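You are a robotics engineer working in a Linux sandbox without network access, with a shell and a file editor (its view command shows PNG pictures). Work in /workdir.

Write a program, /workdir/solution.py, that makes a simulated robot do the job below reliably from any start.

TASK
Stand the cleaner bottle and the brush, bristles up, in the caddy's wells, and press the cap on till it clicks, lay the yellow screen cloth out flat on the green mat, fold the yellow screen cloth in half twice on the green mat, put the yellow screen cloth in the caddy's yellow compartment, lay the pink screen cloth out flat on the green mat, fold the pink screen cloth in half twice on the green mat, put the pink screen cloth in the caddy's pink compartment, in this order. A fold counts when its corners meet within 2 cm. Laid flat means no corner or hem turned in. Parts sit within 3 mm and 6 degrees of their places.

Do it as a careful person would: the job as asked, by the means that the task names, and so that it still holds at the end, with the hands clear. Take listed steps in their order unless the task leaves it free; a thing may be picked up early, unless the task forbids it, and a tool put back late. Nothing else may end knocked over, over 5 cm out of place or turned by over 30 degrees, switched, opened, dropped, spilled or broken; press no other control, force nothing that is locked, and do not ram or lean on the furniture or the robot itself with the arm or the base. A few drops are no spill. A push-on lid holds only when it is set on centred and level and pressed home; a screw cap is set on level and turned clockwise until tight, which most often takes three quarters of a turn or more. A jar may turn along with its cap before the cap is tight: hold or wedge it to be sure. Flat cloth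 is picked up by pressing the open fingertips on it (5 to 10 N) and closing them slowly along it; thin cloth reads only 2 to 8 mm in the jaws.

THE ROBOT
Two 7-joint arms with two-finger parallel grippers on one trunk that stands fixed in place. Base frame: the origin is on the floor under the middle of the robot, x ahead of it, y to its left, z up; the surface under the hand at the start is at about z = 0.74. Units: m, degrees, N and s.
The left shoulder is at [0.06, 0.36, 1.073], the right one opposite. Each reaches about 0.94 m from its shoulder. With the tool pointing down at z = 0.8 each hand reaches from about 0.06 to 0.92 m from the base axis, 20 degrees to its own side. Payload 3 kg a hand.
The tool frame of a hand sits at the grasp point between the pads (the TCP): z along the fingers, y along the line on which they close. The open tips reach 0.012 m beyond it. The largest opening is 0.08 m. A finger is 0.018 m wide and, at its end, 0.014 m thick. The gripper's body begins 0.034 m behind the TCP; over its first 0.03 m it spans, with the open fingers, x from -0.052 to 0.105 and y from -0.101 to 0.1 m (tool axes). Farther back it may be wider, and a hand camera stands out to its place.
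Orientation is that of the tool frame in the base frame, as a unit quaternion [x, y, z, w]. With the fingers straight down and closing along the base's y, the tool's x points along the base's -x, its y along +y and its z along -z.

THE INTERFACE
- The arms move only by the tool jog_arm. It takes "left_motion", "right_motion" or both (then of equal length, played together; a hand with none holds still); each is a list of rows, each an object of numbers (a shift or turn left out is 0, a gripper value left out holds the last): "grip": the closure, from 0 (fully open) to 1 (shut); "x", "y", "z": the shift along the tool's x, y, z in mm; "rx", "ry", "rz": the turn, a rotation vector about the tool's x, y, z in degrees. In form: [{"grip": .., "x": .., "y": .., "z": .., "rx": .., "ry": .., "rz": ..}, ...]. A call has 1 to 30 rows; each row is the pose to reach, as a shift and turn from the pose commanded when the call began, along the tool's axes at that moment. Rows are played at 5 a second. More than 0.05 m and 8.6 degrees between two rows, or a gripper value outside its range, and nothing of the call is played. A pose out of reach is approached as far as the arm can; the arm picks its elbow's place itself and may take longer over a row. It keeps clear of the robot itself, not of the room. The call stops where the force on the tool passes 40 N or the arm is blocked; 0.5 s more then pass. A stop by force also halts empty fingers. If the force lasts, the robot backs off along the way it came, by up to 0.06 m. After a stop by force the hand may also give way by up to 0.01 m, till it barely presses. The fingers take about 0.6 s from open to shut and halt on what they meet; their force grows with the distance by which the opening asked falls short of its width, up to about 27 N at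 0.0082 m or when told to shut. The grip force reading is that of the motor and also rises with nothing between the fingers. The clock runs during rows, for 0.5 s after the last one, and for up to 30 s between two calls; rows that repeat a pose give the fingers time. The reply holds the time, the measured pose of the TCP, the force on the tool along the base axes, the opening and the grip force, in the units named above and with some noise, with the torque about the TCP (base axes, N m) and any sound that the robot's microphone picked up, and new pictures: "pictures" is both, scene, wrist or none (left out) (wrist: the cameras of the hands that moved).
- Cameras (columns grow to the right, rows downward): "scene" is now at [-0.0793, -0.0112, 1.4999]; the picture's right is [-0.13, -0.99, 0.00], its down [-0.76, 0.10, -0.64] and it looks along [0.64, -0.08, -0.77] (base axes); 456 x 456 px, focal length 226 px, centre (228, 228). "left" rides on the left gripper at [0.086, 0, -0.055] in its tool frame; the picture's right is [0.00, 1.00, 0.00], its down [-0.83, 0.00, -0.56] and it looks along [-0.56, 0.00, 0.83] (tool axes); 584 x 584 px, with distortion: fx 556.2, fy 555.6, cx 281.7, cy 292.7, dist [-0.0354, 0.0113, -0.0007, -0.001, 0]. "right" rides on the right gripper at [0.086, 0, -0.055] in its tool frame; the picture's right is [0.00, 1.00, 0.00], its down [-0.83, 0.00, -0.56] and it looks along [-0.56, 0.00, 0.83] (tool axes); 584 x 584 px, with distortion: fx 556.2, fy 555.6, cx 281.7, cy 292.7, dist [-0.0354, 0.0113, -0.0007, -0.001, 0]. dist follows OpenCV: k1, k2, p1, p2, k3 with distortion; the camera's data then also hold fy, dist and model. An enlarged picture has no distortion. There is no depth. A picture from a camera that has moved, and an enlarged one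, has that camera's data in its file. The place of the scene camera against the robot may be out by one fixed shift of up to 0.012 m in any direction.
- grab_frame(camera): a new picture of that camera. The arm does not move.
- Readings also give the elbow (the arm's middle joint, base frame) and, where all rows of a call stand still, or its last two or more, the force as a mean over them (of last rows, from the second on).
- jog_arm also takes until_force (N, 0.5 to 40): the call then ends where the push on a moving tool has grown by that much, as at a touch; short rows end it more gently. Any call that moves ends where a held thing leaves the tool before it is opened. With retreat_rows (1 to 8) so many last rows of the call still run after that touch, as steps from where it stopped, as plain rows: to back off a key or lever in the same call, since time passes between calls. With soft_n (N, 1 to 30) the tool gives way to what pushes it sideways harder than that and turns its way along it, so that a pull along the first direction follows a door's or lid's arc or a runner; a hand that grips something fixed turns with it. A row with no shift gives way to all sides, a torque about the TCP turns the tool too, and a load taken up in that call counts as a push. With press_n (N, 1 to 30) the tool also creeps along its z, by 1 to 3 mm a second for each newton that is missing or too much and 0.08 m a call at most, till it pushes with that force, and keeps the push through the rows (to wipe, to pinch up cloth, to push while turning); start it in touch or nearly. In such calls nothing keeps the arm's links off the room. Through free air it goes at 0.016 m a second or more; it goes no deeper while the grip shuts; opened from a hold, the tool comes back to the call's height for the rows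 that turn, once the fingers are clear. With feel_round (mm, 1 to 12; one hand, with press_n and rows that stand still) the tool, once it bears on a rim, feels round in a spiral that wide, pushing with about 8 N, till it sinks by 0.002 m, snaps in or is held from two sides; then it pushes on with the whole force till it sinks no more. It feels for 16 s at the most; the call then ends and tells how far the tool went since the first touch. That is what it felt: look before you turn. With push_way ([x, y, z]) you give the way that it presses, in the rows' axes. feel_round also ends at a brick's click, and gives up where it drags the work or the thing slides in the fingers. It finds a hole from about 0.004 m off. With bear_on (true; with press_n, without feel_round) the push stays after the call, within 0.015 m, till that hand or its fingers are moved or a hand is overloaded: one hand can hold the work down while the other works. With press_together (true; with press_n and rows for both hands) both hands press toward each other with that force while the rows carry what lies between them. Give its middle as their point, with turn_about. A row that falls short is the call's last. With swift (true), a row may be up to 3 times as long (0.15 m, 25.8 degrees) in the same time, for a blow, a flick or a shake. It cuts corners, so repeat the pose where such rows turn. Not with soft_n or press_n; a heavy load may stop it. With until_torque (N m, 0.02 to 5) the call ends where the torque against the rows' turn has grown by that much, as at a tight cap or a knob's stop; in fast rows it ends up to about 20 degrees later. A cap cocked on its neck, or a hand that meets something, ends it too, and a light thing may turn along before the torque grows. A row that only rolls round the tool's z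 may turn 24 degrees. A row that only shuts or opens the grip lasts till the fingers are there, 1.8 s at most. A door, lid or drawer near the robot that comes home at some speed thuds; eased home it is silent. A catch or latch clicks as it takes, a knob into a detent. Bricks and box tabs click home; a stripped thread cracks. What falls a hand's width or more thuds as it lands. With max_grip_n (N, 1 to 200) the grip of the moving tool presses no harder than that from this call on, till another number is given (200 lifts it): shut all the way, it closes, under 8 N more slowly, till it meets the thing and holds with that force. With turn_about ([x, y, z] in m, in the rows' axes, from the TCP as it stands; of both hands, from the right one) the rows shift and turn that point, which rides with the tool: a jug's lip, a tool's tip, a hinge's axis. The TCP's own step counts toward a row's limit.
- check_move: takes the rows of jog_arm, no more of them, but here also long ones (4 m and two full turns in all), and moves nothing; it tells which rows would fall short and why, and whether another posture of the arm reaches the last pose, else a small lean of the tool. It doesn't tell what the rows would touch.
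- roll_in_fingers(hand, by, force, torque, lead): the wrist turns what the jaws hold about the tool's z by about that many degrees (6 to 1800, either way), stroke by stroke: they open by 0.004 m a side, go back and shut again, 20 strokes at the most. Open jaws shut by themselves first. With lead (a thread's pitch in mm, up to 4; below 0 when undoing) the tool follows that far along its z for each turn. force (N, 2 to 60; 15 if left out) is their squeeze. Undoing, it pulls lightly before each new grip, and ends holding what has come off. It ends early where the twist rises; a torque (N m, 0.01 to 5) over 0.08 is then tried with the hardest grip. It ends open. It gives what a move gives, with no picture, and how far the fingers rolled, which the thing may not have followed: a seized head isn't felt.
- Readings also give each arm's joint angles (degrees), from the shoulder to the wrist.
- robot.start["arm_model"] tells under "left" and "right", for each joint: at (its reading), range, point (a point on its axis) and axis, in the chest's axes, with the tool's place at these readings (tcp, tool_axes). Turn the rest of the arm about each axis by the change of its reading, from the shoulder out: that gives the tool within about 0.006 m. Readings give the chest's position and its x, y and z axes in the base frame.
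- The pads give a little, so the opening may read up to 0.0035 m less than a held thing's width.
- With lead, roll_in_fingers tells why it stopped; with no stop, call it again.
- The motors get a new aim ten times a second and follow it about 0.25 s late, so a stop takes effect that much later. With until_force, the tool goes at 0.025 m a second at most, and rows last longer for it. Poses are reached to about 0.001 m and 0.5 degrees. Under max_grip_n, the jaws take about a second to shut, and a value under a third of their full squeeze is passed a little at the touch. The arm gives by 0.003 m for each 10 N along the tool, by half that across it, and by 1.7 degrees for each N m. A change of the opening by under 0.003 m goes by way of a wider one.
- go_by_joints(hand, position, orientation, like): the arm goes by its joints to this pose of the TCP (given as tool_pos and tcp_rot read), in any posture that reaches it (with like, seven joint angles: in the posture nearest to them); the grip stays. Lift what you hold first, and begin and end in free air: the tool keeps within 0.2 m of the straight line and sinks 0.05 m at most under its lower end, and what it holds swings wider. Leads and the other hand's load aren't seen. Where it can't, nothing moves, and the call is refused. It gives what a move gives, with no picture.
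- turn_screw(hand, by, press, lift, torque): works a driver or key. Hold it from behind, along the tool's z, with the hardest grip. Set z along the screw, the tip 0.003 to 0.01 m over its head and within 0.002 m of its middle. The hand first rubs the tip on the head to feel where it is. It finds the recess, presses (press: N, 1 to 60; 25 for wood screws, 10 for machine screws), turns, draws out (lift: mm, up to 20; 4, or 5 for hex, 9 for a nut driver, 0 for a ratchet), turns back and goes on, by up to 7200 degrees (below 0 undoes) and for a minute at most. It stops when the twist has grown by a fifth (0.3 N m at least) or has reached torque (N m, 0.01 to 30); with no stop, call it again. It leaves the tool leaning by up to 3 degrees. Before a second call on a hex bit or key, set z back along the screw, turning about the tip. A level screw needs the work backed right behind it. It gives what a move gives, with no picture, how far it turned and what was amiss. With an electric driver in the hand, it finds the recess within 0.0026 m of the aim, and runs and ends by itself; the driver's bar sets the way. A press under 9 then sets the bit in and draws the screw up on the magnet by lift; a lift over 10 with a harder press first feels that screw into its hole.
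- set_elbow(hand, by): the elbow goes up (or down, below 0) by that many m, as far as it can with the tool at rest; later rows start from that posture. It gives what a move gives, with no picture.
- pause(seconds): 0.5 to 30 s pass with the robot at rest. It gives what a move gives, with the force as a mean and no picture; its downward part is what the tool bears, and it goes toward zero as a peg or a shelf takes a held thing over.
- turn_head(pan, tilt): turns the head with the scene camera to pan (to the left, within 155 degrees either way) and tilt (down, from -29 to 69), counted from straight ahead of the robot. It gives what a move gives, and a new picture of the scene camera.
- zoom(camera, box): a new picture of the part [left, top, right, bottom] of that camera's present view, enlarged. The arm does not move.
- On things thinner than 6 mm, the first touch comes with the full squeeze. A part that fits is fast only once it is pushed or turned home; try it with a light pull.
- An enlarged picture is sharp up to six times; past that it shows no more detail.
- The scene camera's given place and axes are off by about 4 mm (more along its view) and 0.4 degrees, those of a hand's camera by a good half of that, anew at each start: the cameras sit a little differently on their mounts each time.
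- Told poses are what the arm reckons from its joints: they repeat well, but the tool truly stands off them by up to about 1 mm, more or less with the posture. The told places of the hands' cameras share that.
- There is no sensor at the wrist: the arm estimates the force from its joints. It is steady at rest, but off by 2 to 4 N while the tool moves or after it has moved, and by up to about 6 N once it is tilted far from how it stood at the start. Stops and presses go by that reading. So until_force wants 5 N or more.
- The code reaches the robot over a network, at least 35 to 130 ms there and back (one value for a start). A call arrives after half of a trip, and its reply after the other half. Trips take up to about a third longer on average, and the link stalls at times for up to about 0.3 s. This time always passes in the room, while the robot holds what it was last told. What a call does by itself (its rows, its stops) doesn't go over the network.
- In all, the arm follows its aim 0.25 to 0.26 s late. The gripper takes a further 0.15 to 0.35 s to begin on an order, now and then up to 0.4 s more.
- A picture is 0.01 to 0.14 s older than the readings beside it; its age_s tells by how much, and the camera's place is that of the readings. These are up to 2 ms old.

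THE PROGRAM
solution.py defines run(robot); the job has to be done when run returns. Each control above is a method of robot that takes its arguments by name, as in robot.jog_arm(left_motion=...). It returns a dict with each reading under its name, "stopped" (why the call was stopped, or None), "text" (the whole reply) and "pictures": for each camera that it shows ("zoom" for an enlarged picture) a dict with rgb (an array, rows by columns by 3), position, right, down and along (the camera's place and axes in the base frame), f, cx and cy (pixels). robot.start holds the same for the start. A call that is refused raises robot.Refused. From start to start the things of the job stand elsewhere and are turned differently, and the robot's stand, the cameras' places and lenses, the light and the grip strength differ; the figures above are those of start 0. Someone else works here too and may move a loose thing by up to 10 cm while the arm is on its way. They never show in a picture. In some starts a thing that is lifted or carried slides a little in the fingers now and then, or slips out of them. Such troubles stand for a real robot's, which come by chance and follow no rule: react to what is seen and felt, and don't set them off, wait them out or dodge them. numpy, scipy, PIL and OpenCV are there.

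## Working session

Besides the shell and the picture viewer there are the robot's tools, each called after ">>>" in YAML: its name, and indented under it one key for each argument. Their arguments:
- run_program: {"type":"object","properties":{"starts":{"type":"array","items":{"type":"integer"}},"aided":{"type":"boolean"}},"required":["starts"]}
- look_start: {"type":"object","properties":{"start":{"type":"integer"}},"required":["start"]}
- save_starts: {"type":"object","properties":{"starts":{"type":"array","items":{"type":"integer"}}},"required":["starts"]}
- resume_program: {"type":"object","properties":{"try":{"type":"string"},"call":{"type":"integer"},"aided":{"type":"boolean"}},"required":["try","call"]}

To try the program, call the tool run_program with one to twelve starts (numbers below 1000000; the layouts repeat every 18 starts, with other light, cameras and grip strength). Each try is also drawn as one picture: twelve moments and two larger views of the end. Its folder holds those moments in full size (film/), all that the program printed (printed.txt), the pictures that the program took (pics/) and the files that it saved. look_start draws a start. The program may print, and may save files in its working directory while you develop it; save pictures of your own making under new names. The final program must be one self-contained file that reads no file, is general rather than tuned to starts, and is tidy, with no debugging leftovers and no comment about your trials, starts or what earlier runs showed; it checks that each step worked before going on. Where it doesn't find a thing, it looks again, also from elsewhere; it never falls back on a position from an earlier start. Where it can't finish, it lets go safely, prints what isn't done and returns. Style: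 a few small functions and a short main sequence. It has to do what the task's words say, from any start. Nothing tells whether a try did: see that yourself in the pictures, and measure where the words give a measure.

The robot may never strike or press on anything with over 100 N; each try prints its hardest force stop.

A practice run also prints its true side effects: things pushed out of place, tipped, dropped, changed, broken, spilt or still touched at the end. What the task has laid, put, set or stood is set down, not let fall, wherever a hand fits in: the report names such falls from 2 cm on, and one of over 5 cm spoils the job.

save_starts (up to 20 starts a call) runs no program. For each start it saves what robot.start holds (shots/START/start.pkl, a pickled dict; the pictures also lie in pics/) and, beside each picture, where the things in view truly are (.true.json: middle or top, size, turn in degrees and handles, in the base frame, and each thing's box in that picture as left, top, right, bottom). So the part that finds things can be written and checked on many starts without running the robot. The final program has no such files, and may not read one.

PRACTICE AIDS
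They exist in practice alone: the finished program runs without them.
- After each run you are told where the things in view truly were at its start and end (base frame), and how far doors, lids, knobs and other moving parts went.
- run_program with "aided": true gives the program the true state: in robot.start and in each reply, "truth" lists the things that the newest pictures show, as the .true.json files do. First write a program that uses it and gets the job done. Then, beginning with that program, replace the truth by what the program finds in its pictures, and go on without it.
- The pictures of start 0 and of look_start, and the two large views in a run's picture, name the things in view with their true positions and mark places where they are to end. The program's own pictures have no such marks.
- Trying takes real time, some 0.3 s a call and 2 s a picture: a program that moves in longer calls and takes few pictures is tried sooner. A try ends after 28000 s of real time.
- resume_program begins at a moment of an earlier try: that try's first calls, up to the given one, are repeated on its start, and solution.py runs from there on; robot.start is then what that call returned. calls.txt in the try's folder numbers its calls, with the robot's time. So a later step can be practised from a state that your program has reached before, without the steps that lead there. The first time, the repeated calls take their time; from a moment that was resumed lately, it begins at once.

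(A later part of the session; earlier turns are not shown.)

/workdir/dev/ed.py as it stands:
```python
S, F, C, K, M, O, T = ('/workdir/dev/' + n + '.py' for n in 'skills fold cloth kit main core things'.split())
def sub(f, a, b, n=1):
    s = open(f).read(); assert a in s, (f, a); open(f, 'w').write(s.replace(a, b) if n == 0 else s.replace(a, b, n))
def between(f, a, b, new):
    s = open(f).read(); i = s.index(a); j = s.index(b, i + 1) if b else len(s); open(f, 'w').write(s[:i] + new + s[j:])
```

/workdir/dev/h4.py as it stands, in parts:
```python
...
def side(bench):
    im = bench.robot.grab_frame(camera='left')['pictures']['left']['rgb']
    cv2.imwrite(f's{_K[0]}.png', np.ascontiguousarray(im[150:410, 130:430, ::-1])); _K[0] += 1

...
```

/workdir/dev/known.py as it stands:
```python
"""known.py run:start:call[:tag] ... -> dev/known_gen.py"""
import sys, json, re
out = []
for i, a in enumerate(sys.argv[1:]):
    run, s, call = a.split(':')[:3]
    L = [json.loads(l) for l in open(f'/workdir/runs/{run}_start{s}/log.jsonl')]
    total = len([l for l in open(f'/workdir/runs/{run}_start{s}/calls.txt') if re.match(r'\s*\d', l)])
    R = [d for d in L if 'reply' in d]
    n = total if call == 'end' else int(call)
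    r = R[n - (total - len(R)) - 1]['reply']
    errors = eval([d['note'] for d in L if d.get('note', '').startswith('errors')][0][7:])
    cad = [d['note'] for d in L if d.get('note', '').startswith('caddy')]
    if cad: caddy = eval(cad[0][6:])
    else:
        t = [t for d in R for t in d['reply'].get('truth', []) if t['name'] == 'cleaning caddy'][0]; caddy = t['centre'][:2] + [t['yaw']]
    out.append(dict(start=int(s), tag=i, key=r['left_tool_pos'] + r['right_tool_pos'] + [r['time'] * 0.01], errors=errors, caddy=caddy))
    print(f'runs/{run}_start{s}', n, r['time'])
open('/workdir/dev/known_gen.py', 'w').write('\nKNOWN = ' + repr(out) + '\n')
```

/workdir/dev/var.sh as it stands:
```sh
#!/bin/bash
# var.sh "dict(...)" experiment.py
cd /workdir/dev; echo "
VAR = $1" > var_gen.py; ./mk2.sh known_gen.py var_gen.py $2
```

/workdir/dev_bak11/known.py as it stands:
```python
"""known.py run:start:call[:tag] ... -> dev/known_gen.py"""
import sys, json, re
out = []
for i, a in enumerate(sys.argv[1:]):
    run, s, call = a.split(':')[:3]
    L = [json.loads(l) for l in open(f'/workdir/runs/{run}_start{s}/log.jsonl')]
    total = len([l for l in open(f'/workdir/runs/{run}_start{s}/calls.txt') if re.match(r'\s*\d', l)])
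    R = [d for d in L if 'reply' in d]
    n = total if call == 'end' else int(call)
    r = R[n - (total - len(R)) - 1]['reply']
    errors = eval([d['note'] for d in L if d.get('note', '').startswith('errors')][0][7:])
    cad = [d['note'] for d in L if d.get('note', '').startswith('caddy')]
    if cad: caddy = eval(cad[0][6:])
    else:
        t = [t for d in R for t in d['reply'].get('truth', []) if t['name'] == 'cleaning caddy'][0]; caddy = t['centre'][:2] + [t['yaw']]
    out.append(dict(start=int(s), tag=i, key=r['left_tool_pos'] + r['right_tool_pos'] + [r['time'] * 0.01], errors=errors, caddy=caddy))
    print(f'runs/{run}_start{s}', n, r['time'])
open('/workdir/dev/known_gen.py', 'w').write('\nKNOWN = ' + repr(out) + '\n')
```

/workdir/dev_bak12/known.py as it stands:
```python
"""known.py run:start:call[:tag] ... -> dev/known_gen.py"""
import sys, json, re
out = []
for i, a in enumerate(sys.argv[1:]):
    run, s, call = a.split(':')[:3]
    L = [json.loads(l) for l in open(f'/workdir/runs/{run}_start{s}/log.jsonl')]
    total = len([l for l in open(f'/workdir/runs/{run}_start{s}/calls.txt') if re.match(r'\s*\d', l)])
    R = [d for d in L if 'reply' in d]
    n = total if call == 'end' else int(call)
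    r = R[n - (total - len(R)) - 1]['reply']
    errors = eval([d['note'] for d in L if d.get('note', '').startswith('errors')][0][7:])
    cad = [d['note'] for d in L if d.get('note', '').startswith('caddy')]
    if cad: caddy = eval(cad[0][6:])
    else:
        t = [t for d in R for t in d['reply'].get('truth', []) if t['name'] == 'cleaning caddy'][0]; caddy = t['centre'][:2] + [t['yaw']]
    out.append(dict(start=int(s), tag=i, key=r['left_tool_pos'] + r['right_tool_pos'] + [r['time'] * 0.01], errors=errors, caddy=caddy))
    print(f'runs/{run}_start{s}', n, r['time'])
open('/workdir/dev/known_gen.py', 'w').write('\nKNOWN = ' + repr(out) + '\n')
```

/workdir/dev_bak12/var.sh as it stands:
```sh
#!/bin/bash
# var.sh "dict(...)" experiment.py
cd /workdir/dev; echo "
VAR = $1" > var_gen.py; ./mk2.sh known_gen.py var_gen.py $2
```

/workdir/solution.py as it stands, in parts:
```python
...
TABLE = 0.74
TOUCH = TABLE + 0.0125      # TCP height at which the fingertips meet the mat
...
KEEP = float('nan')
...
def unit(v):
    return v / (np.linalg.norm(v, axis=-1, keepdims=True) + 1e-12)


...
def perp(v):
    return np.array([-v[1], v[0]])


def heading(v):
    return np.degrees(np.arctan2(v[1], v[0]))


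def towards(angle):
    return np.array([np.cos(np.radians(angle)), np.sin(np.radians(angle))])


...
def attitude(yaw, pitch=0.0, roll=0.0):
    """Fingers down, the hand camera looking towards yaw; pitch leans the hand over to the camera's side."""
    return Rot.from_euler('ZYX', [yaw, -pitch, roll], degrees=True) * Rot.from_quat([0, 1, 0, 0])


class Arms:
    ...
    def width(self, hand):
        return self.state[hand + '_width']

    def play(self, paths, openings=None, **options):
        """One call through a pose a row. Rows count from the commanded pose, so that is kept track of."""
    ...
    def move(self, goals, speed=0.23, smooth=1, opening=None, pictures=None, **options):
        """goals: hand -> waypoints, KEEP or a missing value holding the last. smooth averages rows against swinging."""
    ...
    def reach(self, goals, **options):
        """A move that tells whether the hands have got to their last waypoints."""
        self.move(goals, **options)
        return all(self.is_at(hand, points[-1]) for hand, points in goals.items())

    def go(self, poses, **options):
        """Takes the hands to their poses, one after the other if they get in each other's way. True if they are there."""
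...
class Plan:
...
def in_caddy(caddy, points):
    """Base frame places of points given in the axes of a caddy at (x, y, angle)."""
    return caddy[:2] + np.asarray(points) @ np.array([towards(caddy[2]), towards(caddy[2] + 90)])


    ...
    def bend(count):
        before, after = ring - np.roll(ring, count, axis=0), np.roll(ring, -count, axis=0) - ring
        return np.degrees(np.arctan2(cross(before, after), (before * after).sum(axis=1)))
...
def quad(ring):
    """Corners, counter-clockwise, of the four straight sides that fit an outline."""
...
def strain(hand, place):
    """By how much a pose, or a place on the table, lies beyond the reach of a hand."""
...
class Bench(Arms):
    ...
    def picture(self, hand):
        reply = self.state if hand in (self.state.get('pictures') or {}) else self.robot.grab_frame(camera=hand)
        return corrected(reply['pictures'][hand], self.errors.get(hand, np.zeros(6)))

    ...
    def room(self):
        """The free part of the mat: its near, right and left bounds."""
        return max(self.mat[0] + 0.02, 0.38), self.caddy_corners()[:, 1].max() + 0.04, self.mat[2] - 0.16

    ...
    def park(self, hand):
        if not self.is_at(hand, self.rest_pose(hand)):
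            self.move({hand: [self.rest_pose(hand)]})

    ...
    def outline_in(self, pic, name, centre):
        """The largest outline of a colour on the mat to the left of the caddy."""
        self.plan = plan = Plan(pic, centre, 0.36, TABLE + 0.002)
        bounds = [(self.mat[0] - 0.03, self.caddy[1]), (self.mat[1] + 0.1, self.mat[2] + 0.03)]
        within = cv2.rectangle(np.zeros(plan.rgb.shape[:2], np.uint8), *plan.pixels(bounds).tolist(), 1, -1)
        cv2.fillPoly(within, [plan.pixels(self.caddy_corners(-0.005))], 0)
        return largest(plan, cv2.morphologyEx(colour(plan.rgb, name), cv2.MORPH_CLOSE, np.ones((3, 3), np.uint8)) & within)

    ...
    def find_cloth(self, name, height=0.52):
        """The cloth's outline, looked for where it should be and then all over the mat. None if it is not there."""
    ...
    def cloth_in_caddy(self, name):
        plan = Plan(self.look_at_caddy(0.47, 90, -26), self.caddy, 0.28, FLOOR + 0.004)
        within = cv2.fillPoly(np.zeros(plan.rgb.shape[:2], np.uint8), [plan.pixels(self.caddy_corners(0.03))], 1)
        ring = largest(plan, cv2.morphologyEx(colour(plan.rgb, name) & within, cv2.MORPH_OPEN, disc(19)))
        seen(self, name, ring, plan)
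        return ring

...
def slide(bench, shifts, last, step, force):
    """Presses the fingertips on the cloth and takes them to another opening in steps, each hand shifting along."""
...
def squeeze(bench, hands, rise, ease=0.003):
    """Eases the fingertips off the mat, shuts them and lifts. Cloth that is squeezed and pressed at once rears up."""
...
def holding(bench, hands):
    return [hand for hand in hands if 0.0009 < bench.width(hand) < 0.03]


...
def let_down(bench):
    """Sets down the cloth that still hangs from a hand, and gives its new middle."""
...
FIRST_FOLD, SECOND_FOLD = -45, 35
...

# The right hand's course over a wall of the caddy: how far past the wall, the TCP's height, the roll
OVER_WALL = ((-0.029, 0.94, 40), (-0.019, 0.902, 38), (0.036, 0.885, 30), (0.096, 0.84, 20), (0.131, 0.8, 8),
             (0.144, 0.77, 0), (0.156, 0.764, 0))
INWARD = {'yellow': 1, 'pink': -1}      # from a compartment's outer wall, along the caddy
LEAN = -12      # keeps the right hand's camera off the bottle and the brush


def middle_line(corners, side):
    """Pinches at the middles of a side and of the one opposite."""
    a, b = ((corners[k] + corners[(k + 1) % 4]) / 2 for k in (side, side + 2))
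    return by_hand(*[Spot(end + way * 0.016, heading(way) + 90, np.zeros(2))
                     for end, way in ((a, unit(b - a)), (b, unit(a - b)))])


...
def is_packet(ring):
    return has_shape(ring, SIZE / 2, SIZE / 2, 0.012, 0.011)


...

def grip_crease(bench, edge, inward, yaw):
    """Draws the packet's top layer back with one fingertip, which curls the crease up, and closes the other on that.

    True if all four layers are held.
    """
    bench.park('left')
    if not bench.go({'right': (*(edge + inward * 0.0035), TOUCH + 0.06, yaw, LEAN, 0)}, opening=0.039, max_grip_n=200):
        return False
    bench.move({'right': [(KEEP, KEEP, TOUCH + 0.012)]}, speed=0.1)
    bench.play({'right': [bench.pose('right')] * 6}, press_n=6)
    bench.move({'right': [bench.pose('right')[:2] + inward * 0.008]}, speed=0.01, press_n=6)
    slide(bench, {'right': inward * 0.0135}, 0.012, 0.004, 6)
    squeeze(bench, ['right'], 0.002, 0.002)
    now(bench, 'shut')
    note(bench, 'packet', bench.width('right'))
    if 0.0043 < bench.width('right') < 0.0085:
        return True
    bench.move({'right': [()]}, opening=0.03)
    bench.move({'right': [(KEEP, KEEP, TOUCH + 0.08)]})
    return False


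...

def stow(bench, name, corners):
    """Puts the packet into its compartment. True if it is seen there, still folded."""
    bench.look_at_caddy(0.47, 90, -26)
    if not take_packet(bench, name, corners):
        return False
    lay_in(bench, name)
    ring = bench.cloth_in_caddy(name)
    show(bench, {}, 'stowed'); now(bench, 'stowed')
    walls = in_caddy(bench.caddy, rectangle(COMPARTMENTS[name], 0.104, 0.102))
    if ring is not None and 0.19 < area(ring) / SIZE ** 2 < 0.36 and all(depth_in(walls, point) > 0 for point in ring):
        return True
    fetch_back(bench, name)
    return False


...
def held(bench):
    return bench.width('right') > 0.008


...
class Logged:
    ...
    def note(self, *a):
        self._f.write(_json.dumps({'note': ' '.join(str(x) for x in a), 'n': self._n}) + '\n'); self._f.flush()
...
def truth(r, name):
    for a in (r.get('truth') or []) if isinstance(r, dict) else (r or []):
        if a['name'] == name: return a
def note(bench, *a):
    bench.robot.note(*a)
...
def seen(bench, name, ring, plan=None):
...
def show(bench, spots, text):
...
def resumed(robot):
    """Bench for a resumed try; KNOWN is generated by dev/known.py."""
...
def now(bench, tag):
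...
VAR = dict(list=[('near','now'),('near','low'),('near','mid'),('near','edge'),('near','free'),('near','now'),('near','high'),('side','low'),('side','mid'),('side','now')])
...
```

>>> resume_program:
  try: "runs/087_start135"
  call: 126
  aided: true

```text
start 135: the program ran to its end; ended at 464 s after 54 calls; force stops 0; side effects: none; picture: runs/089_start135/film.png
truly, at the start (base frame, m): cleaning caddy middle [0.605, -0.295, 0.758], turned -93.0 degrees; screen cleaner bottle middle [0.555, -0.293, 0.803], turned -93.0 degrees; dusting brush middle [0.658, -0.238, 0.791], turned -93.0 degrees; bottle cap middle [0.464, -0.224, 0.76], turned 87.0 degrees; yellow screen cloth middle [0.488, 0.308, 0.758], its own corners [[0.428, 0.239, 0.741], [0.477, 0.314, 0.741], [0.534, 0.408, 0.741], [0.571, 0.335, 0.753]], 21% lying open; green mat top [0.607, -0.125, 0.74], turned -90.0 degrees; caddy's yellow compartment top [0.51, -0.264, 0.744], turned -93.0 degrees; pink screen cloth middle [0.725, 0.304, 0.761], its own corners [[0.634, 0.255, 0.741], [0.67, 0.363, 0.742], [0.682, 0.404, 0.769], [0.798, 0.228, 0.767]], 27% lying open; caddy's pink compartment top [0.704, -0.273, 0.744], turned -93.0 degrees; orange t-shirt middle [0.571, -0.596, 0.793], its own corners (two of the hem, then the upper outer ends) [[0.691, -0.576, 0.795], [0.687, -0.641, 0.79], [0.6, -0.667, 0.791], [0.605, -0.525, 0.793]], the middle of its top edge [0.696, -0.597, 0.789], 28% lying open
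truly, at the end (base frame, m): cleaning caddy middle [0.601, -0.305, 0.758], turned -90.0 degrees; screen cleaner bottle middle [0.521, -0.402, 0.803], turned -90.0 degrees; dusting brush middle [0.631, -0.402, 0.791], turned -40.0 degrees; bottle cap middle [0.521, -0.402, 0.853], turned 149.0 degrees; yellow screen cloth middle [0.712, -0.269, 0.748], its own corners [[0.793, -0.206, 0.748], [0.771, -0.218, 0.75], [0.793, -0.22, 0.747], [0.789, -0.208, 0.746]], 27% lying open; green mat top [0.607, -0.125, 0.74], turned -90.0 degrees; caddy's yellow compartment top [0.504, -0.278, 0.744], turned -90.0 degrees; pink screen cloth middle [0.745, 0.411, 0.759], its own corners [[0.74, 0.362, 0.741], [0.662, 0.44, 0.741], [0.786, 0.323, 0.741], [0.831, 0.36, 0.746]], 23% lying open; caddy's pink compartment top [0.698, -0.278, 0.744], turned -90.0 degrees; orange t-shirt middle [0.571, -0.596, 0.793], its own corners (two of the hem, then the upper outer ends) [[0.691, -0.576, 0.795], [0.687, -0.641, 0.79], [0.6, -0.667, 0.791], [0.605, -0.525, 0.793]], the middle of its top edge [0.696, -0.597, 0.789], 28% lying open
{'list': [('near', 'now'), ('near', 'low'), ('near', 'mid'), ('near', 'edge'), ('near', 'free'), ('near', 'now'), ('near', 'high'), ('side', 'low'), ('side', 'mid'), ('side', 'now')]}
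mat          11 [[1,3],[7,-6],[4,1]] [5, 2, 1, 1] at [351, -129] w 80.0 328
hang         38 [[18,-10],[27,-26],[20,-17]] [56, 49, 60, 51] at [47, -12] w 4.6 348
near now     11 [[6,3],[8,-6],[7,0]] [9, 6, 5, 6] at [58, 124] w 4.6 357
near low     10 [[4,3],[6,-7],[6,0]] [9, 7, 5, 6] at [59, 124] w 4.3 368
near mid     10 [[8,1],[7,-6],[8,0]] [10, 8, 5, 6] at [60, 122] w 4.3 379
near edge    10 [[5,3],[6,-6],[6,1]] [10, 8, 5, 6] at [59, 124] w 4.3 391
near free    18 [[7,3],[12,-13],[9,-6]] [8, 5, 5, 5] at [57, 123] w 4.2 401
near now     14 [[9,0],[9,-9],[9,-2]] [10, 8, 5, 6] at [61, 123] w 4.2 410
near high    18 [[17,5],[16,-6],[15,2]] [10, 11, 5, 7] at [58, 122] w 4.1 421
side low     28 [[21,19],[23,9],[19,18]] [10, 8, 5, 6] at [59, 118] w 4.1 435
side mid     29 [[20,21],[19,10],[16,19]] [10, 8, 5, 6] at [63, 117] w 3.8 446
side now     25 [[20,13],[21,0],[16,12]] [10, 14, 8, 7] at [66, 117] w 3.6 456
end          25 [[21,13],[22,-1],[17,11]] [10, 8, 7, 6] at [66, 123] w 19.6 459
```

```bash
cd /workdir; ls runs/089_start135 runs/089_start135/pics runs/089_start135/film; python3 - <<'EOF'
import cv2, glob, numpy as np
fs=sorted(glob.glob('runs/089_start135/pics/*scene.png'))
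ims=[cv2.resize(cv2.imread(f)[150:310,200:400],None,fx=2,fy=2,interpolation=cv2.INTER_CUBIC) for f in fs[-12:]]
while len(ims)%4: ims.append(np.zeros_like(ims[0]))
cv2.imwrite('view/a.png',np.vstack([np.hstack(ims[i:i+4]) for i in range(0,len(ims),4)]))
f=sorted(glob.glob('runs/089_start135/pics/*right.png'))[-1]
cv2.imwrite('view/b.png',cv2.imread(f))
EOF
```

```text
runs/089_start135:
calls.txt
film
film.png
log.jsonl
o0.jpg
o1.jpg
pics
printed.txt
ring0.npy
ring1.npy
solution.py

runs/089_start135/film:
00_325s.png
01_345s.png
02_357s.png
03_369s.png
04_379s.png
05_391s.png
06_411s.png
07_421s.png
08_435s.png
09_446s.png
10_459s.png
11_464s.png

runs/089_start135/pics:
163_left.json
163_left.png
163_right.json
163_right.png
173_scene.json
173_scene.png
176_scene.json
176_scene.png
180_scene.json
180_scene.png
184_scene.json
184_scene.png
188_scene.json
188_scene.png
192_scene.json
192_scene.png
196_scene.json
196_scene.png
200_scene.json
200_scene.png
204_scene.json
204_scene.png
208_scene.json
208_scene.png
212_scene.json
212_scene.png
215_scene.json
215_scene.png
218_right.json
218_right.png
```

View /workdir/view/b.png

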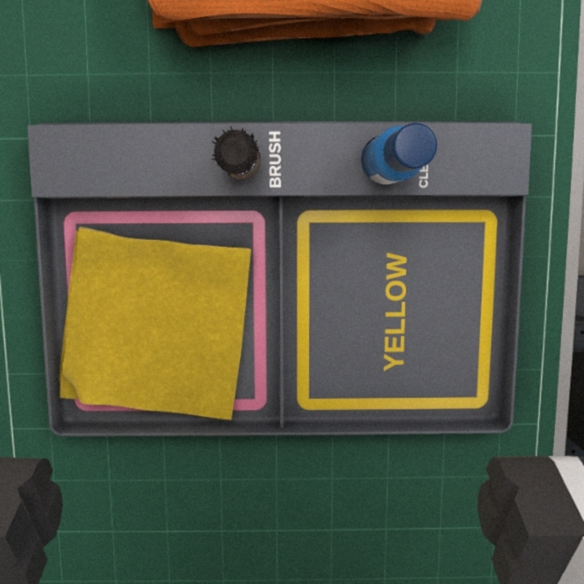

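View /workdir/view/a.png

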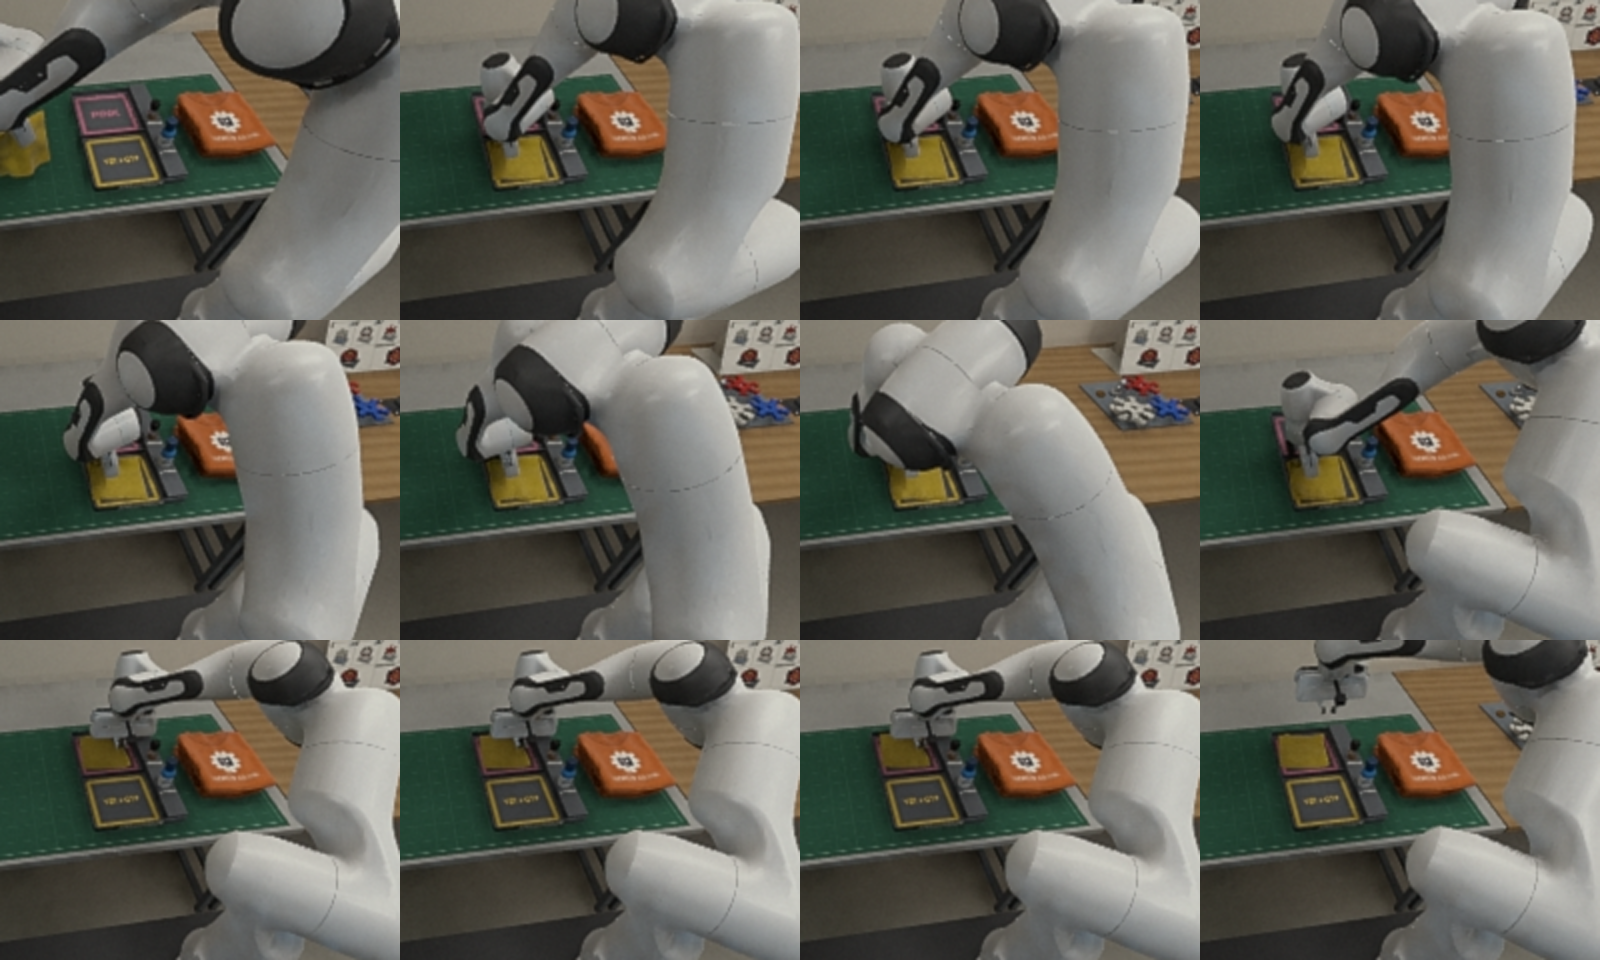

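```bash
cd /workdir; cat dev/zs.py; python3 dev/zs.py 087 | cut -c1-200; cat > /tmp/r.py <<'EOF'
import sys; sys.path.insert(0,'/workdir')
from solution import *
L = {0: [0.689, -0.432], 1: [0.597, -0.235], 2: [0.675, -0.334], 3: [0.591, -0.241], 4: [0.638, -0.298], 5: [0.726, -0.244], 6: [0.636, -0.284], 7: [0.521, -0.233], 8: [0.7, -0.334], 9: [0.605, -0.295], 10: [0.677, -0.184], 11: [0.591, -0.297], 12: [0.635, -0.235], 13: [0.727, -0.235], 14: [0.576, -0.256], 15: [0.693, -0.237], 16: [0.58, -0.187], 17: [0.58, -0.352]}
Y = {0:1,1:8,2:10,3:0,4:-6,5:-5,6:1,7:1,8:5,9:0,10:8,11:-1,12:0,13:10,14:2,15:14,16:6,17:7}
LOW = ((-0.095, 0.94, 40), (-0.09, 0.89, 40), (-0.015, 0.815, 38), (0.045, 0.802, 30), (0.125, 0.787, 8), (0.144, 0.77, 0), (0.156, 0.764, 0))
for k in (0,5,8,10,13,15,7):
  cad=np.array([*L[k],Y[k]])
  for lean in (0,8,14):
    point, angle = in_caddy(cad,(0.111,0.126)), cad[2]-90
    o=[]
    for past,z,roll in LOW:
        y,p,r=Rot.from_euler('ZXY',[angle+90,roll,-lean],degrees=True).as_euler('ZYX',degrees=True)
        o.append(round(1000*strain('right',(*(point+towards(angle)*past),z,y,-p,r))))
    print(k,lean,o)
EOF
python3 /tmp/r.py
```

```text
import sys, json, re, glob, numpy as np
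run = sys.argv[1]
for d in sorted(glob.glob(f'/workdir/runs/{run}_start*')):
    if sys.argv[2:] and d.split('start')[-1] not in sys.argv[2:]: continue
    out = []; cur = None
    for l in open(d + '/log.jsonl'):
        j = json.loads(l)
        if 'note' not in j: continue
        t = j['note']; w = t.split()
        if w[0] == 'seen':
            try: K = np.array(eval(t[t.index('[['):t.index(']]') + 2]))
            except Exception: cur = None; continue
            cur = (w[1] + w[2][0], float(w[4][1:]), ((K[:, 2] - 0.741) * 1000).round().astype(int))
        if w[0] == 'act' and cur and len(w) > 2:
            if cur[1] > 0.8 or w[2] in ('fold2', 'take') or sys.argv[2:]: out.append(f"{cur[0]}({','.join(map(str, cur[2]))}){w[2]}")
    print(d[-3:], ' '.join(out))
127 9y(6,0,0,11)stroke 10y(3,0,0,9)fold1 11y(5,0,0,11)fold2 12y(0,1,2,14)take 18p(0,1,0,7)turn-85 19p(0,2,2,7)h0.8F 20p(8,3,0,5)turn-88 21p(2,3,0,5)c2.4F 22p(0,3,0,5)stroke 23p(0,3,0,5)fold1 24p(2,4,0
129 5y(0,0,4,0)turn-158 7y(0,0,4,0)turn13 8y(0,0,3,0)c2.1F 9y(0,0,0,0)stroke 10y(0,0,0,0)fold1 15y(0,4,0,0)stroke 16y(0,4,0,0)fold1 17y(0,5,2,0)fold2 18y(1,0,4,2)take 25p(2,0,0,0)stroke 26p(2,0,0,0)fo
130 5y(0,0,0,0)stroke 6y(0,0,0,0)fold1 7y(0,0,0,3)fold2 8y(0,0,0,3)fold2 11y(0,0,0,0)stroke 12y(0,0,0,0)c2.0F 13y(0,0,0,0)stroke 14y(0,0,0,0)fold1 15y(0,2,2,0)fold2 16y(3,4,0,2)take 22p(8,0,1,0)stroke
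131 10y(0,5,0,0)turn-142 12y(0,0,0,0)turn-99 14y(0,10,0,0)c1.6F 15y(0,11,1,0)stroke 16y(0,11,0,0)fold1 30y(0,0,4,7)turn-173 32y(0,0,5,18)stroke 33y(0,0,5,18)fold1 34y(0,5,6,21)fold2 35y(4,0,0,26)take
132 5y(0,0,0,0)c1.7F 6y(0,1,0,0)c2.0F 7y(0,0,0,0)turn-168 8y(0,0,0,0)c2.2F 9y(0,0,0,0)stroke 10y(0,0,0,0)fold1 11y(0,2,1,0)fold2 12y(1,0,3,2)take 28p(0,13,0,0)c2.5F 29p(7,10,0,0)stroke 30p(6,10,0,0)fo
133 
134 6y(0,0,3,0)turn-177 8y(0,0,0,0)stroke 9y(0,0,0,0)fold1 15y(0,0,0,0)turn84 16y(0,1,0,0)c2.7F 17y(0,0,1,0)stroke 18y(0,0,2,0)fold1 19y(0,2,7,0)fold2 20y(1,3,0,0)take 26p(0,0,0,9)stroke 27p(0,0,0,7)f
135 5y(0,0,0,3)stroke 6y(0,0,0,3)c2.1F 7y(0,0,0,0)stroke 8y(0,0,0,0)fold1 9y(0,2,2,0)fold2 10y(1,4,0,0)take 18p(0,0,1,0)turn-91 20p(0,0,3,0)stroke 21p(0,0,3,0)c2.5F 22p(0,0,1,0)stroke 23p(0,0,1,0)fold
137 10y(15,0,0,9)c1.7F 11y(5,0,0,6)stroke 12y(5,0,0,6)fold1 13y(0,2,3,0)fold2 14y(3,4,0,2)take 20p(2,0,0,12)c1.1F 21p(0,0,0,12)turn175 23p(0,0,0,12)c1.9F 24p(2,0,0,10)stroke 25p(1,0,0,10)fold1 26p(6,3
139 5y(0,0,0,4)stroke 6y(0,0,0,4)fold1 7y(0,1,1,0)fold2 8y(2,2,0,1)take 14p(0,0,5,0)stroke 15p(0,0,5,0)fold1 16p(0,0,8,2)fold2 17p(1,2,11,0)take
143 15y(0,0,2,10)turn175 17y(0,0,4,8)stroke 18y(0,0,4,8)fold1 19y(0,0,4,0)fold2 20y(7,8,0,4)take 28p(0,11,4,0)c1.7F 29p(0,8,2,0)stroke 30p(0,8,2,0)fold1 31p(2,0,0,2)fold2 32p(3,4,4,6)take
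151 6y(0,2,0,0)stroke 7y(0,2,0,0)fold1 8y(1,3,0,0)fold2 9y(0,7,2,1)take 16p(0,3,0,0)turn-176 18p(1,2,0,5)stroke 19p(1,2,0,5)fold1 20p(4,0,0,7)fold2 21p(7,1,0,0)take
0 0 [-60, -60, -51, -47, -47, -47, -44]
0 8 [-88, -87, -78, -74, -73, -72, -69]
0 14 [-107, -106, -96, -92, -91, -88, -85]
5 0 [11, 10, -3, -13, -16, -12, -14]
5 8 [-12, -12, -26, -36, -41, -37, -39]
5 14 [-27, -27, -40, -51, -57, -54, -55]
8 0 [-45, -46, -42, -41, -41, -40, -38]
8 8 [-73, -72, -68, -67, -67, -65, -63]
8 14 [-91, -90, -85, -85, -84, -82, -80]
10 0 [-31, -31, -38, -43, -45, -42, -42]
10 8 [-56, -55, -62, -68, -70, -68, -68]
10 14 [-72, -71, -78, -84, -87, -84, -84]
13 0 [-3, -3, -3, -4, -5, -3, -2]
13 8 [-30, -29, -29, -30, -31, -28, -27]
13 14 [-48, -47, -46, -47, -48, -45, -44]
15 0 [-42, -42, -38, -36, -37, -35, -34]
15 8 [-69, -68, -64, -63, -63, -61, -59]
15 14 [-88, -86, -81, -80, -80, -77, -75]
7 0 [-186, -187, -199, -207, -211, -207, -208]
7 8 [-209, -208, -220, -230, -235, -231, -231]
7 14 [-224, -222, -234, -244, -251, -246, -247]
```

```bash
cd /workdir; cat dev/kit.py; grep -n "def has_shape" -A22 dev/cloth.py; grep -n "def corners_of" -A16 dev/cloth.py; grep -n "def quad" -A16 dev/cloth.py; grep -n "def misfit" -A10 dev/cloth.py; grep -n "def by_hand" -A8 dev/cloth.py
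```

```text
# ---------------------------------------------------------------- bottle, brush and cap

HOVER = FLOOR + 0.155       # TCP height from which the fingers clear every part
VIEWS = ((0.44, 90, -10), (0.36, 50, 8), (0.36, 115, 8), (0.4, 10, -10))       # height, yaw, pitch
ASIDE = sorted((0.0027 * (i * towards(0) + j * towards(60)) for i, j in product(range(-2, 3), repeat=2)), key=np.linalg.norm)


def height_of(part):
    return part.sections[-1][2] / 1000


def in_well(bench, part, place):
    return dist(place, bench.well(part)) < 0.012


def parts_seen(bench, pic):
    """The parts that stand upright, by name."""
    pic, found, behind = balanced(pic, bench.caddy), {}, []
    for part in (BOTTLE, BRUSH, CAP):
        shapes = [part, sunk(part)] if part.well else [part]
        sights = [sight(pic, shape, bench.caddy, behind) for shape in shapes]
        sights = [s for s, shape in zip(sights, shapes) if s and s.match > 0.6
                  and (not part.well or (shape is not part) == in_well(bench, part, s.foot))]
        if sights:
            found[part.name] = sights[0].foot
            behind.append(painted(pic, part, sights[0].foot))
    check(bench, 'parts', found)
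    bench.places.update(found)
    return found


def survey(bench, wanted):
    """Looks over the caddy, from one side after another until the wanted part is seen. Gives its place."""
    for view in VIEWS:
        found = parts_seen(bench, bench.look_at_caddy(*view))
        if wanted.name in found:
            return found[wanted.name]
    raise Failed(f'the {wanted.name} is not to be seen standing')


def others_than(bench, part):
    """Place and top of the other tall parts."""
    return [(bench.places[other.name][:2], FLOOR + height_of(other)) for other in (BOTTLE, BRUSH)
            if other is not part and other.name in bench.places]


def free_yaw(bench, part, place):
    """The hand's heading that keeps it clear of taller parts, and its fingers of the caddy's walls."""
    z = place[2] + part.grip_height
    taller = [at - place[:2] for at, top in others_than(bench, part) if top > z + 0.025]
    walls = [in_caddy(bench.caddy, rectangle(middle, 0.096, 0.094)) for middle in COMPARTMENTS.values() if z < RIM + 0.015]

    def clearance(yaw):
        ahead, across = towards(yaw), towards(yaw + 90)
        gaps = [max(way @ ahead - 0.052, -way @ ahead - 0.105, abs(way @ across) - 0.101) - 0.013 for way in taller]
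        gaps += [abs(depth_in(wall, place[:2] + across * offset)) - 0.012 for wall in walls for offset in (-0.03, 0.03)]
        return min(gaps + [0.02]) - abs(yaw - 90) * 1e-5
    return max(range(0, 161, 10), key=clearance)


def held(bench):
    return bench.width('right') > 0.008


def take(bench, part):
    """Takes a standing part from above, after a last look from close by. True if it is in the fingers."""
    for _ in range(3):
        place = bench.places[part.name]
        bench.move({'right': [(*place[:2], HOVER, free_yaw(bench, part, place), 0, 0)]}, opening=0.08, pictures='wrist')
        if part.name not in parts_seen(bench, bench.picture('right')):
            return False
        if dist(place, bench.places[part.name]) < 0.015:
            break
    place = bench.places[part.name]
    reply = bench.move({'right': [(*place[:2], HOVER - 0.005), (*place[:2], FLOOR + part.grip_height)]},
                       speed=0.1, opening=part.grip_width + 0.018)
    if not reply['stopped']:
        bench.move({'right': [()]}, opening=0, max_grip_n=200)
    if abs(bench.width('right') - part.grip_width) < 0.006:
        return True
    let_go(bench, part)
    return False


def let_go(bench, part):
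    bench.move({'right': [()]}, opening=part.grip_width + 0.018)
    bench.move({'right': [(KEEP, KEEP, max(HOVER, bench.pose('right')[2] + 0.04))]})


def carry(bench, part, goal, over):
    """Brings the held part over the goal, its foot just above the height over and the parts on its way."""
    way = np.linspace(bench.pose('right')[:2], goal[:2], 20)
    tops = [top for at, top in others_than(bench, part) if np.linalg.norm(way - at, axis=1).min() < 0.06]
    z = max(over, *tops, RIM) + 0.014 + part.grip_height
    bench.move({'right': [(KEEP, KEEP, z), (*goal[:2], z, free_yaw(bench, part, goal))]}, speed=0.12, smooth=2)


def lower(bench, part, z):
    """Lowers the held part until it bears on something. Gives how far its foot then is above z."""
    bench.move({'right': [(KEEP, KEEP, z + part.grip_height - 0.003)]}, speed=0.025, until_force=6)
    note(bench, 'lowered', round(bench.pose('right')[2] - part.grip_height - z, 4), bench.state.get('heard'))
    return bench.pose('right')[2] - part.grip_height - z


def fit(bench, part, goal, over, sits):
    """Tries the held part at the goal and round about it until it sits; else it is put back. Then it is let go."""
    origin, done = bench.places[part.name], False
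    carry(bench, part, goal, over)
    for aside in ASIDE[:19 if part.well else 7]:
        if not held(bench):
            break
        if aside.any():
            z = max(bench.pose('right')[2], over + part.grip_height) + 0.006
            bench.move({'right': [(KEEP, KEEP, z), goal[:2] + aside]}, speed=0.05)
        done = held(bench) and sits(lower(bench, part, goal[2]))
        if done:
            break
    if held(bench) and not done:
        carry(bench, part, origin, over)
        lower(bench, part, FLOOR)
    let_go(bench, part)
    return done


def stand_in_well(bench, part):
    for _ in range(6):
        if in_well(bench, part, survey(bench, part)):
            return
        if take(bench, part):
            fit(bench, part, np.r_[bench.well(part), FLOOR], RIM, lambda gap: gap < 0.02 and held(bench))
    raise Failed(f'the {part.name} does not go into its well')


def press_cap_on(bench):
    def clicks(_):
        if 'snap' not in bench.sounds and held(bench):
            bench.play({'right': [bench.pose('right')] * 5}, press_n=25, feel_round=5)
            note(bench, 'felt', round(bench.pose('right')[2] - CAP.grip_height - FLOOR - 0.09, 4), bench.state.get('heard'))
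        return 'snap' in bench.sounds

    for _ in range(5):
        survey(bench, CAP)
        bench.sounds = ''
        if take(bench, CAP) and fit(bench, CAP, bench.places['bottle'] + UP * 0.09, FLOOR + height_of(BOTTLE), clicks):
            return
    raise Failed('the cap does not click on')
179:def has_shape(ring, short, long, under, stray=0.016):
180-    """Whether an outline is a rectangle of that size. A layer that sticks out adds to a side, a pleat takes from it."""
181-    if ring is None:
182-        return False
183-    corners = quad(ring)
184-    sides = side_lengths(corners).reshape(2, 2)
185-    excess = sides[:, np.argsort(sides.sum(axis=0))] - (short, long)
186-    return misfit(ring, corners) < stray and -under < excess.min() and excess.max() < 0.013
163:def corners_of(ring):
164-    """The corners of a four-sided outline, each where the edges close by it meet."""
165-    found = [tip.at for tip in tips(ring) if tip.corner > 0.3]
166-    return np.array([next((at for at in found if dist(at, corner) < 0.012), corner) for corner in quad(ring)])
167-
168-
169-def side_lengths(corners):
170-    return np.linalg.norm(np.roll(corners, -1, axis=0) - corners, axis=1)
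171-
172-
173-def misfit(ring, corners):
174-    """How far an outline strays from a four-sided figure, a missing corner included."""
175-    stray = max(abs(depth_in(corners, point)) for point in ring[::2])
176-    return max(stray, *(np.linalg.norm(ring - corner, axis=1).min() for corner in corners))
177-
178-
179-def has_shape(ring, short, long, under, stray=0.016):
148:def quad(ring):
149-    """Corners, counter-clockwise, of the four straight sides that fit an outline."""
150-    box = cv2.boxPoints(cv2.minAreaRect(ring.astype(np.float32))).astype(float)
151-    box = box if area(box) > 0 else box[::-1]
152-    lines = []
153-    for a, b in zip(box, np.roll(box, -1, axis=0)):
154-        along = unit(b - a)
155-        part, depth = (ring - a) @ along / dist(a, b), cross(along, ring - a)
156-        near = ring[(part > 0.1) & (part < 0.9) & (depth < 0.4 * abs(cross(along, box - a)).max())]
157-        near = near if len(near) > 5 else np.array([a, b])
158-        lines.append(cv2.fitLine(near.astype(np.float32) * 1000, cv2.DIST_L1, 0, 0.01, 0.001).ravel())
159-    return np.array([(p[2:] + p[:2] * cross(q[2:] - p[2:], q[:2]) / (cross(p[:2], q[:2]) + 1e-6)) / 1000
160-                     for p, q in zip(np.roll(lines, 1, axis=0), lines)])
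161-
162-
163-def corners_of(ring):
164-    """The corners of a four-sided outline, each where the edges close by it meet."""
173:def misfit(ring, corners):
174-    """How far an outline strays from a four-sided figure, a missing corner included."""
175-    stray = max(abs(depth_in(corners, point)) for point in ring[::2])
176-    return max(stray, *(np.linalg.norm(ring - corner, axis=1).min() for corner in corners))
177-
178-
179-def has_shape(ring, short, long, under, stray=0.016):
180-    """Whether an outline is a rectangle of that size. A layer that sticks out adds to a side, a pleat takes from it."""
181-    if ring is None:
182-        return False
183-    corners = quad(ring)
106:def by_hand(*spots):
107-    return dict(zip(SIDE, sorted(spots, key=lambda spot: -spot.at[1])))
108-
109-
110-def on_cloth(ring, spot):
111-    return depth_in(ring, spot.at + spot.shift * 1.2) > 0
112-
113-
114-def corner_holds(ring, found):
```

```bash
cd /workdir; cp -r dev dev_bak13; python3 - <<'EOF'
exec(open('/workdir/dev/ed.py').read())
s=open(F).read()
a=s.index("# The right hand's course over a wall"); b=s.index("def middle_line")
s=s[:a]+'''# The right hand's course over a wall of the caddy: how far past the wall, the TCP's height, the roll
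OVER_WALL = ((-0.02, 0.818, 38), (0.045, 0.804, 30), (0.125, 0.787, 8), (0.144, 0.77, 0), (0.156, 0.764, 0))

# Where and which way a packet enters the caddy, in its axes, and the lean that keeps the hand off the bottle or within reach
Entry = namedtuple('Entry', 'wall angle lean')
ENTRIES = {'yellow': Entry((-0.193, 0.0435), 0, -12), 'pink': Entry((0.111, 0.126), -90, 8)}


'''+s[b:]
a=s.index("def grip_crease"); b=s.index("def stow(")
s=s[:a]+'''def grip_crease(bench, edge, inward, pitch):
    """Draws the packet's top layer back with one fingertip, which curls the crease up, and closes the other on that.

    True if all four layers are held.
    """
    above = (*(edge + inward * 0.0035), TOUCH + 0.06, heading(-inward) + 90, pitch, 0)
    bench.park('left')
    if not bench.go({'right': above}, opening=0.039, max_grip_n=200):
        return False
    bench.move({'right': [(KEEP, KEEP, TOUCH + 0.012)]}, speed=0.1)
    bench.play({'right': [bench.pose('right')] * 6}, press_n=6)
    bench.move({'right': [bench.pose('right')[:2] + inward * 0.008]}, speed=0.01, press_n=6)
    slide(bench, {'right': inward * 0.0135}, 0.012, 0.004, 6)
    squeeze(bench, ['right'], 0.002, 0.002)
    now(bench, 'shut')
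    note(bench, 'packet', bench.width('right'))
    if 0.0043 < bench.width('right') < 0.0085:
        return True
    bench.move({'right': [()]}, opening=0.03)
    bench.move({'right': [(KEEP, KEEP, TOUCH + 0.08)]})
    return False


def take_packet(bench, name, corners):
    """Takes the folded cloth by its last crease, nearer to the open side. True if it is held."""
    for _ in range(3):
        a, b = max(zip(corners, np.roll(corners, -1, axis=0)), key=lambda side: sum(side) @ towards(SECOND_FOLD))
        show(bench, {}, 'take')
        if grip_crease(bench, (a + b) / 2 + 0.022 * unit(b - a), perp(unit(b - a)), ENTRIES[name].lean):
            return True
        ring = bench.find_cloth(name, 0.45)
        if not is_packet(ring):
            break
        corners = quad(ring)
    return False


def drawing(point, angle, z, roll, pitch):
    """The right hand's pose as it draws a packet towards an angle, rolled about the level crease that it holds."""
    yaw, pitch, roll = Rot.from_euler('ZXY', [angle + 90, roll, -pitch], degrees=True).as_euler('ZYX', degrees=True)
    return (*point, z, yaw, -pitch, roll)


def way_to_near_wall(bench, grip, facing, wall, angle):
    """Lifts the packet till it hangs and lets it down in front of the table, so that the edge strokes its layers together."""
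    front = bench.mat[0] - 0.058, (wall - 0.07 * towards(angle))[1]
    return [(grip - 0.07 * towards(facing), facing, 0.85, 0), (grip - 0.12 * towards(facing), facing, 0.94, 0),
            (front, 0, 0.94, 40), (front, 0, 0.835, 40)]


def way_to_side_wall(bench, grip, facing, wall, angle):
    """Draws the packet along the mat in a bend. It is not lifted clear, so its layers stay as they lie."""
    first, last = grip + 0.02 * towards(facing), wall - 0.05 * towards(angle)
    corner = last - towards(angle) * ((last - first) @ towards(angle) + 0.02)
    return [((1 - t) ** 2 * first + 2 * t * (1 - t) * corner + t ** 2 * last, facing + 0.92 * t * (angle - facing), 0.795 + 0.02 * t, 35)
            for t in np.linspace(0, 1, 7)]


def lay_in(bench, name):
    """Draws the packet over its compartment's wall and lays it down inside."""
    entry, pose = ENTRIES[name], bench.pose('right')
    wall, angle = in_caddy(bench.caddy, entry.wall), bench.caddy[2] + entry.angle
    way = (way_to_side_wall if entry.angle else way_to_near_wall)(bench, pose[:2], pose[3] - 90, wall, angle)
    course = [(wall + past * towards(angle), angle, z, roll) for past, z, roll in OVER_WALL]
    bench.move({'right': [drawing(*point, entry.lean) for point in way]}, speed=0.11, smooth=3)
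    now(bench, 'wall')
    if not (holding(bench, ['right']) and bench.reach({'right': [drawing(*point, entry.lean) for point in course]}, speed=0.08, smooth=3)):
        note(bench, 'LOST over the caddy', bench.width('right'))
        bench.places[name] = let_down(bench)
        return
    bench.move({'right': [()]}, opening=0.02)
    bench.move({'right': [(KEEP, KEEP, 0.9)]})


'''+s[b:]
open(F,'w').write(s)
EOF
cat > dev/h21.py <<'EOF'

P = dict(cap=9999, snaps=1, skip=('shut',))
def run(robot):
    robot, bench, start, tag = resumed(robot); name = 'yellow'
    P.update(way='pink', reach=0); P.update(VAR); print(VAR)
    ring = bench.outline_in(bench.picture("left"), name, np.array([bench.mat[0] + 0.15, bench.room()[1] + 0.1])); seen(bench, name, ring)
    K0 = np.array(truth(bench.robot.last_truth, 'yellow screen cloth')['own_corners']); order = np.argsort(-K0[:, 2])
    def state(tag, angle):
        t = truth(bench.robot.last_truth, 'yellow screen cloth'); K = np.array(t['own_corners'])[order]
        R = np.array([towards(angle + 90), -towards(angle)])
        print(tag.ljust(12), max(round(1000 * np.linalg.norm(K[i] - K[j])) for i, j in combinations(range(4), 2)),
              str(((K[1:, :2] - K[0, :2]) @ R.T * 1000).round().astype(int).tolist()).replace(' ', ''), ((K[:, 2] - TABLE) * 1000).round().astype(int).tolist(), t['top_z'], round(bench.state['time']))
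    if P['reach']:
        for x, y in ((0.199, -0.2), (0.249, -0.31), (0.249, -0.21), (0.349, -0.39), (0.299, -0.14)):
            origin, back = bench.pose('right')[:3], attitude(*bench.pose('right')[3:]).inv()
            path = [np.array(drawing(*w, -12)) for w in (((0.48, 0), 35, 0.94, 0), ((x, y), 0, 0.94, 40), ((x, y), 0, 0.835, 40), ((x + 0.11, y), 0, 0.818, 38))][1:]
            rows = [dict(zip(('x', 'y', 'z', 'rx', 'ry', 'rz'), map(float, (*back.apply(q[:3] - origin) * 1000, *(back * attitude(*q[3:])).as_rotvec(degrees=True))))) for q in path]
            try: print(x, y, robot.check_move(right_motion=rows)['text'][:400])
            except Exception as e: print(x, y, repr(e)[:300])
    if take_packet(bench, P['way'], quad(ring)):
        lay_in(bench, P['way'])
    bench.cloth_in_caddy(name); show(bench, {}, ""); state('end', bench.caddy[2] + ENTRIES[P['way']].angle)
EOF
bash dev/var.sh "dict(way='pink', reach=1)" h21.py; grep -n "INWARD\|LEAN\|over_caddy" solution.py; cat dev/mockall.sh
```

```text
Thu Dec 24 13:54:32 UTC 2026
cd /workdir; sed 's#/tmp/mock#/tmp/mock2#g' dev/mock.py > /tmp/mock_b.py
python3 dev/mock.py 0 1 2 3 4 5 6 7 8 > /tmp/m1.txt 2>&1 & python3 /tmp/mock_b.py 9 10 11 12 13 14 15 16 17 > /tmp/m2.txt 2>&1; wait; cat /tmp/m1.txt /tmp/m2.txt | grep -v WARN | cut -c1-330
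```

>>> resume_program:
  try: "runs/087_start135"
  call: 126
  aided: true

```text
start 135: the program ran to its end; ended at 362 s after 18 calls; force stops 0; side effects: none; picture: runs/090_start135/film.png
truly, at the start (base frame, m): cleaning caddy middle [0.605, -0.295, 0.758], turned -93.0 degrees; screen cleaner bottle middle [0.555, -0.293, 0.803], turned -93.0 degrees; dusting brush middle [0.658, -0.238, 0.791], turned -93.0 degrees; bottle cap middle [0.464, -0.224, 0.76], turned 87.0 degrees; yellow screen cloth middle [0.488, 0.308, 0.758], its own corners [[0.428, 0.239, 0.741], [0.477, 0.314, 0.741], [0.534, 0.408, 0.741], [0.571, 0.335, 0.753]], 21% lying open; green mat top [0.607, -0.125, 0.74], turned -90.0 degrees; caddy's yellow compartment top [0.51, -0.264, 0.744], turned -93.0 degrees; pink screen cloth middle [0.725, 0.304, 0.761], its own corners [[0.634, 0.255, 0.741], [0.67, 0.363, 0.742], [0.682, 0.404, 0.769], [0.798, 0.228, 0.767]], 27% lying open; caddy's pink compartment top [0.704, -0.273, 0.744], turned -93.0 degrees; orange t-shirt middle [0.571, -0.596, 0.793], its own corners (two of the hem, then the upper outer ends) [[0.691, -0.576, 0.795], [0.687, -0.641, 0.79], [0.6, -0.667, 0.791], [0.605, -0.525, 0.793]], the middle of its top edge [0.696, -0.597, 0.789], 28% lying open
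truly, at the end (base frame, m): cleaning caddy middle [0.601, -0.305, 0.758], turned -90.0 degrees; screen cleaner bottle middle [0.521, -0.402, 0.803], turned -90.0 degrees; dusting brush middle [0.631, -0.402, 0.791], turned -40.0 degrees; bottle cap middle [0.521, -0.402, 0.853], turned 149.0 degrees; yellow screen cloth middle [0.7, -0.273, 0.748], its own corners [[0.774, -0.207, 0.746], [0.772, -0.21, 0.749], [0.779, -0.217, 0.745], [0.777, -0.209, 0.745]], 27% lying open; green mat top [0.607, -0.125, 0.74], turned -90.0 degrees; caddy's yellow compartment top [0.504, -0.278, 0.744], turned -90.0 degrees; pink screen cloth middle [0.745, 0.411, 0.759], its own corners [[0.74, 0.362, 0.741], [0.662, 0.44, 0.741], [0.786, 0.323, 0.741], [0.831, 0.36, 0.746]], 23% lying open; caddy's pink compartment top [0.698, -0.278, 0.744], turned -90.0 degrees; orange t-shirt middle [0.571, -0.596, 0.793], its own corners (two of the hem, then the upper outer ends) [[0.691, -0.576, 0.795], [0.687, -0.641, 0.79], [0.6, -0.667, 0.791], [0.605, -0.525, 0.793]], the middle of its top edge [0.696, -0.597, 0.789], 28% lying open
{'way': 'pink', 'reach': 1}
0.199 -0.2 every row is in reach
0.249 -0.31 every row is in reach
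0.249 -0.21 every row is in reach
0.349 -0.39 every row is in reach
0.299 -0.14 right hand would fall short: row 1, 2, 3 (row 1: the arm would meet the other arm; short by 0.206 m and 28.0 degrees; another posture of the arm reaches the last pose)
end          11 [[2,3],[7,-7],[5,1]] [9, 6, 5, 5] 0.761 362
```

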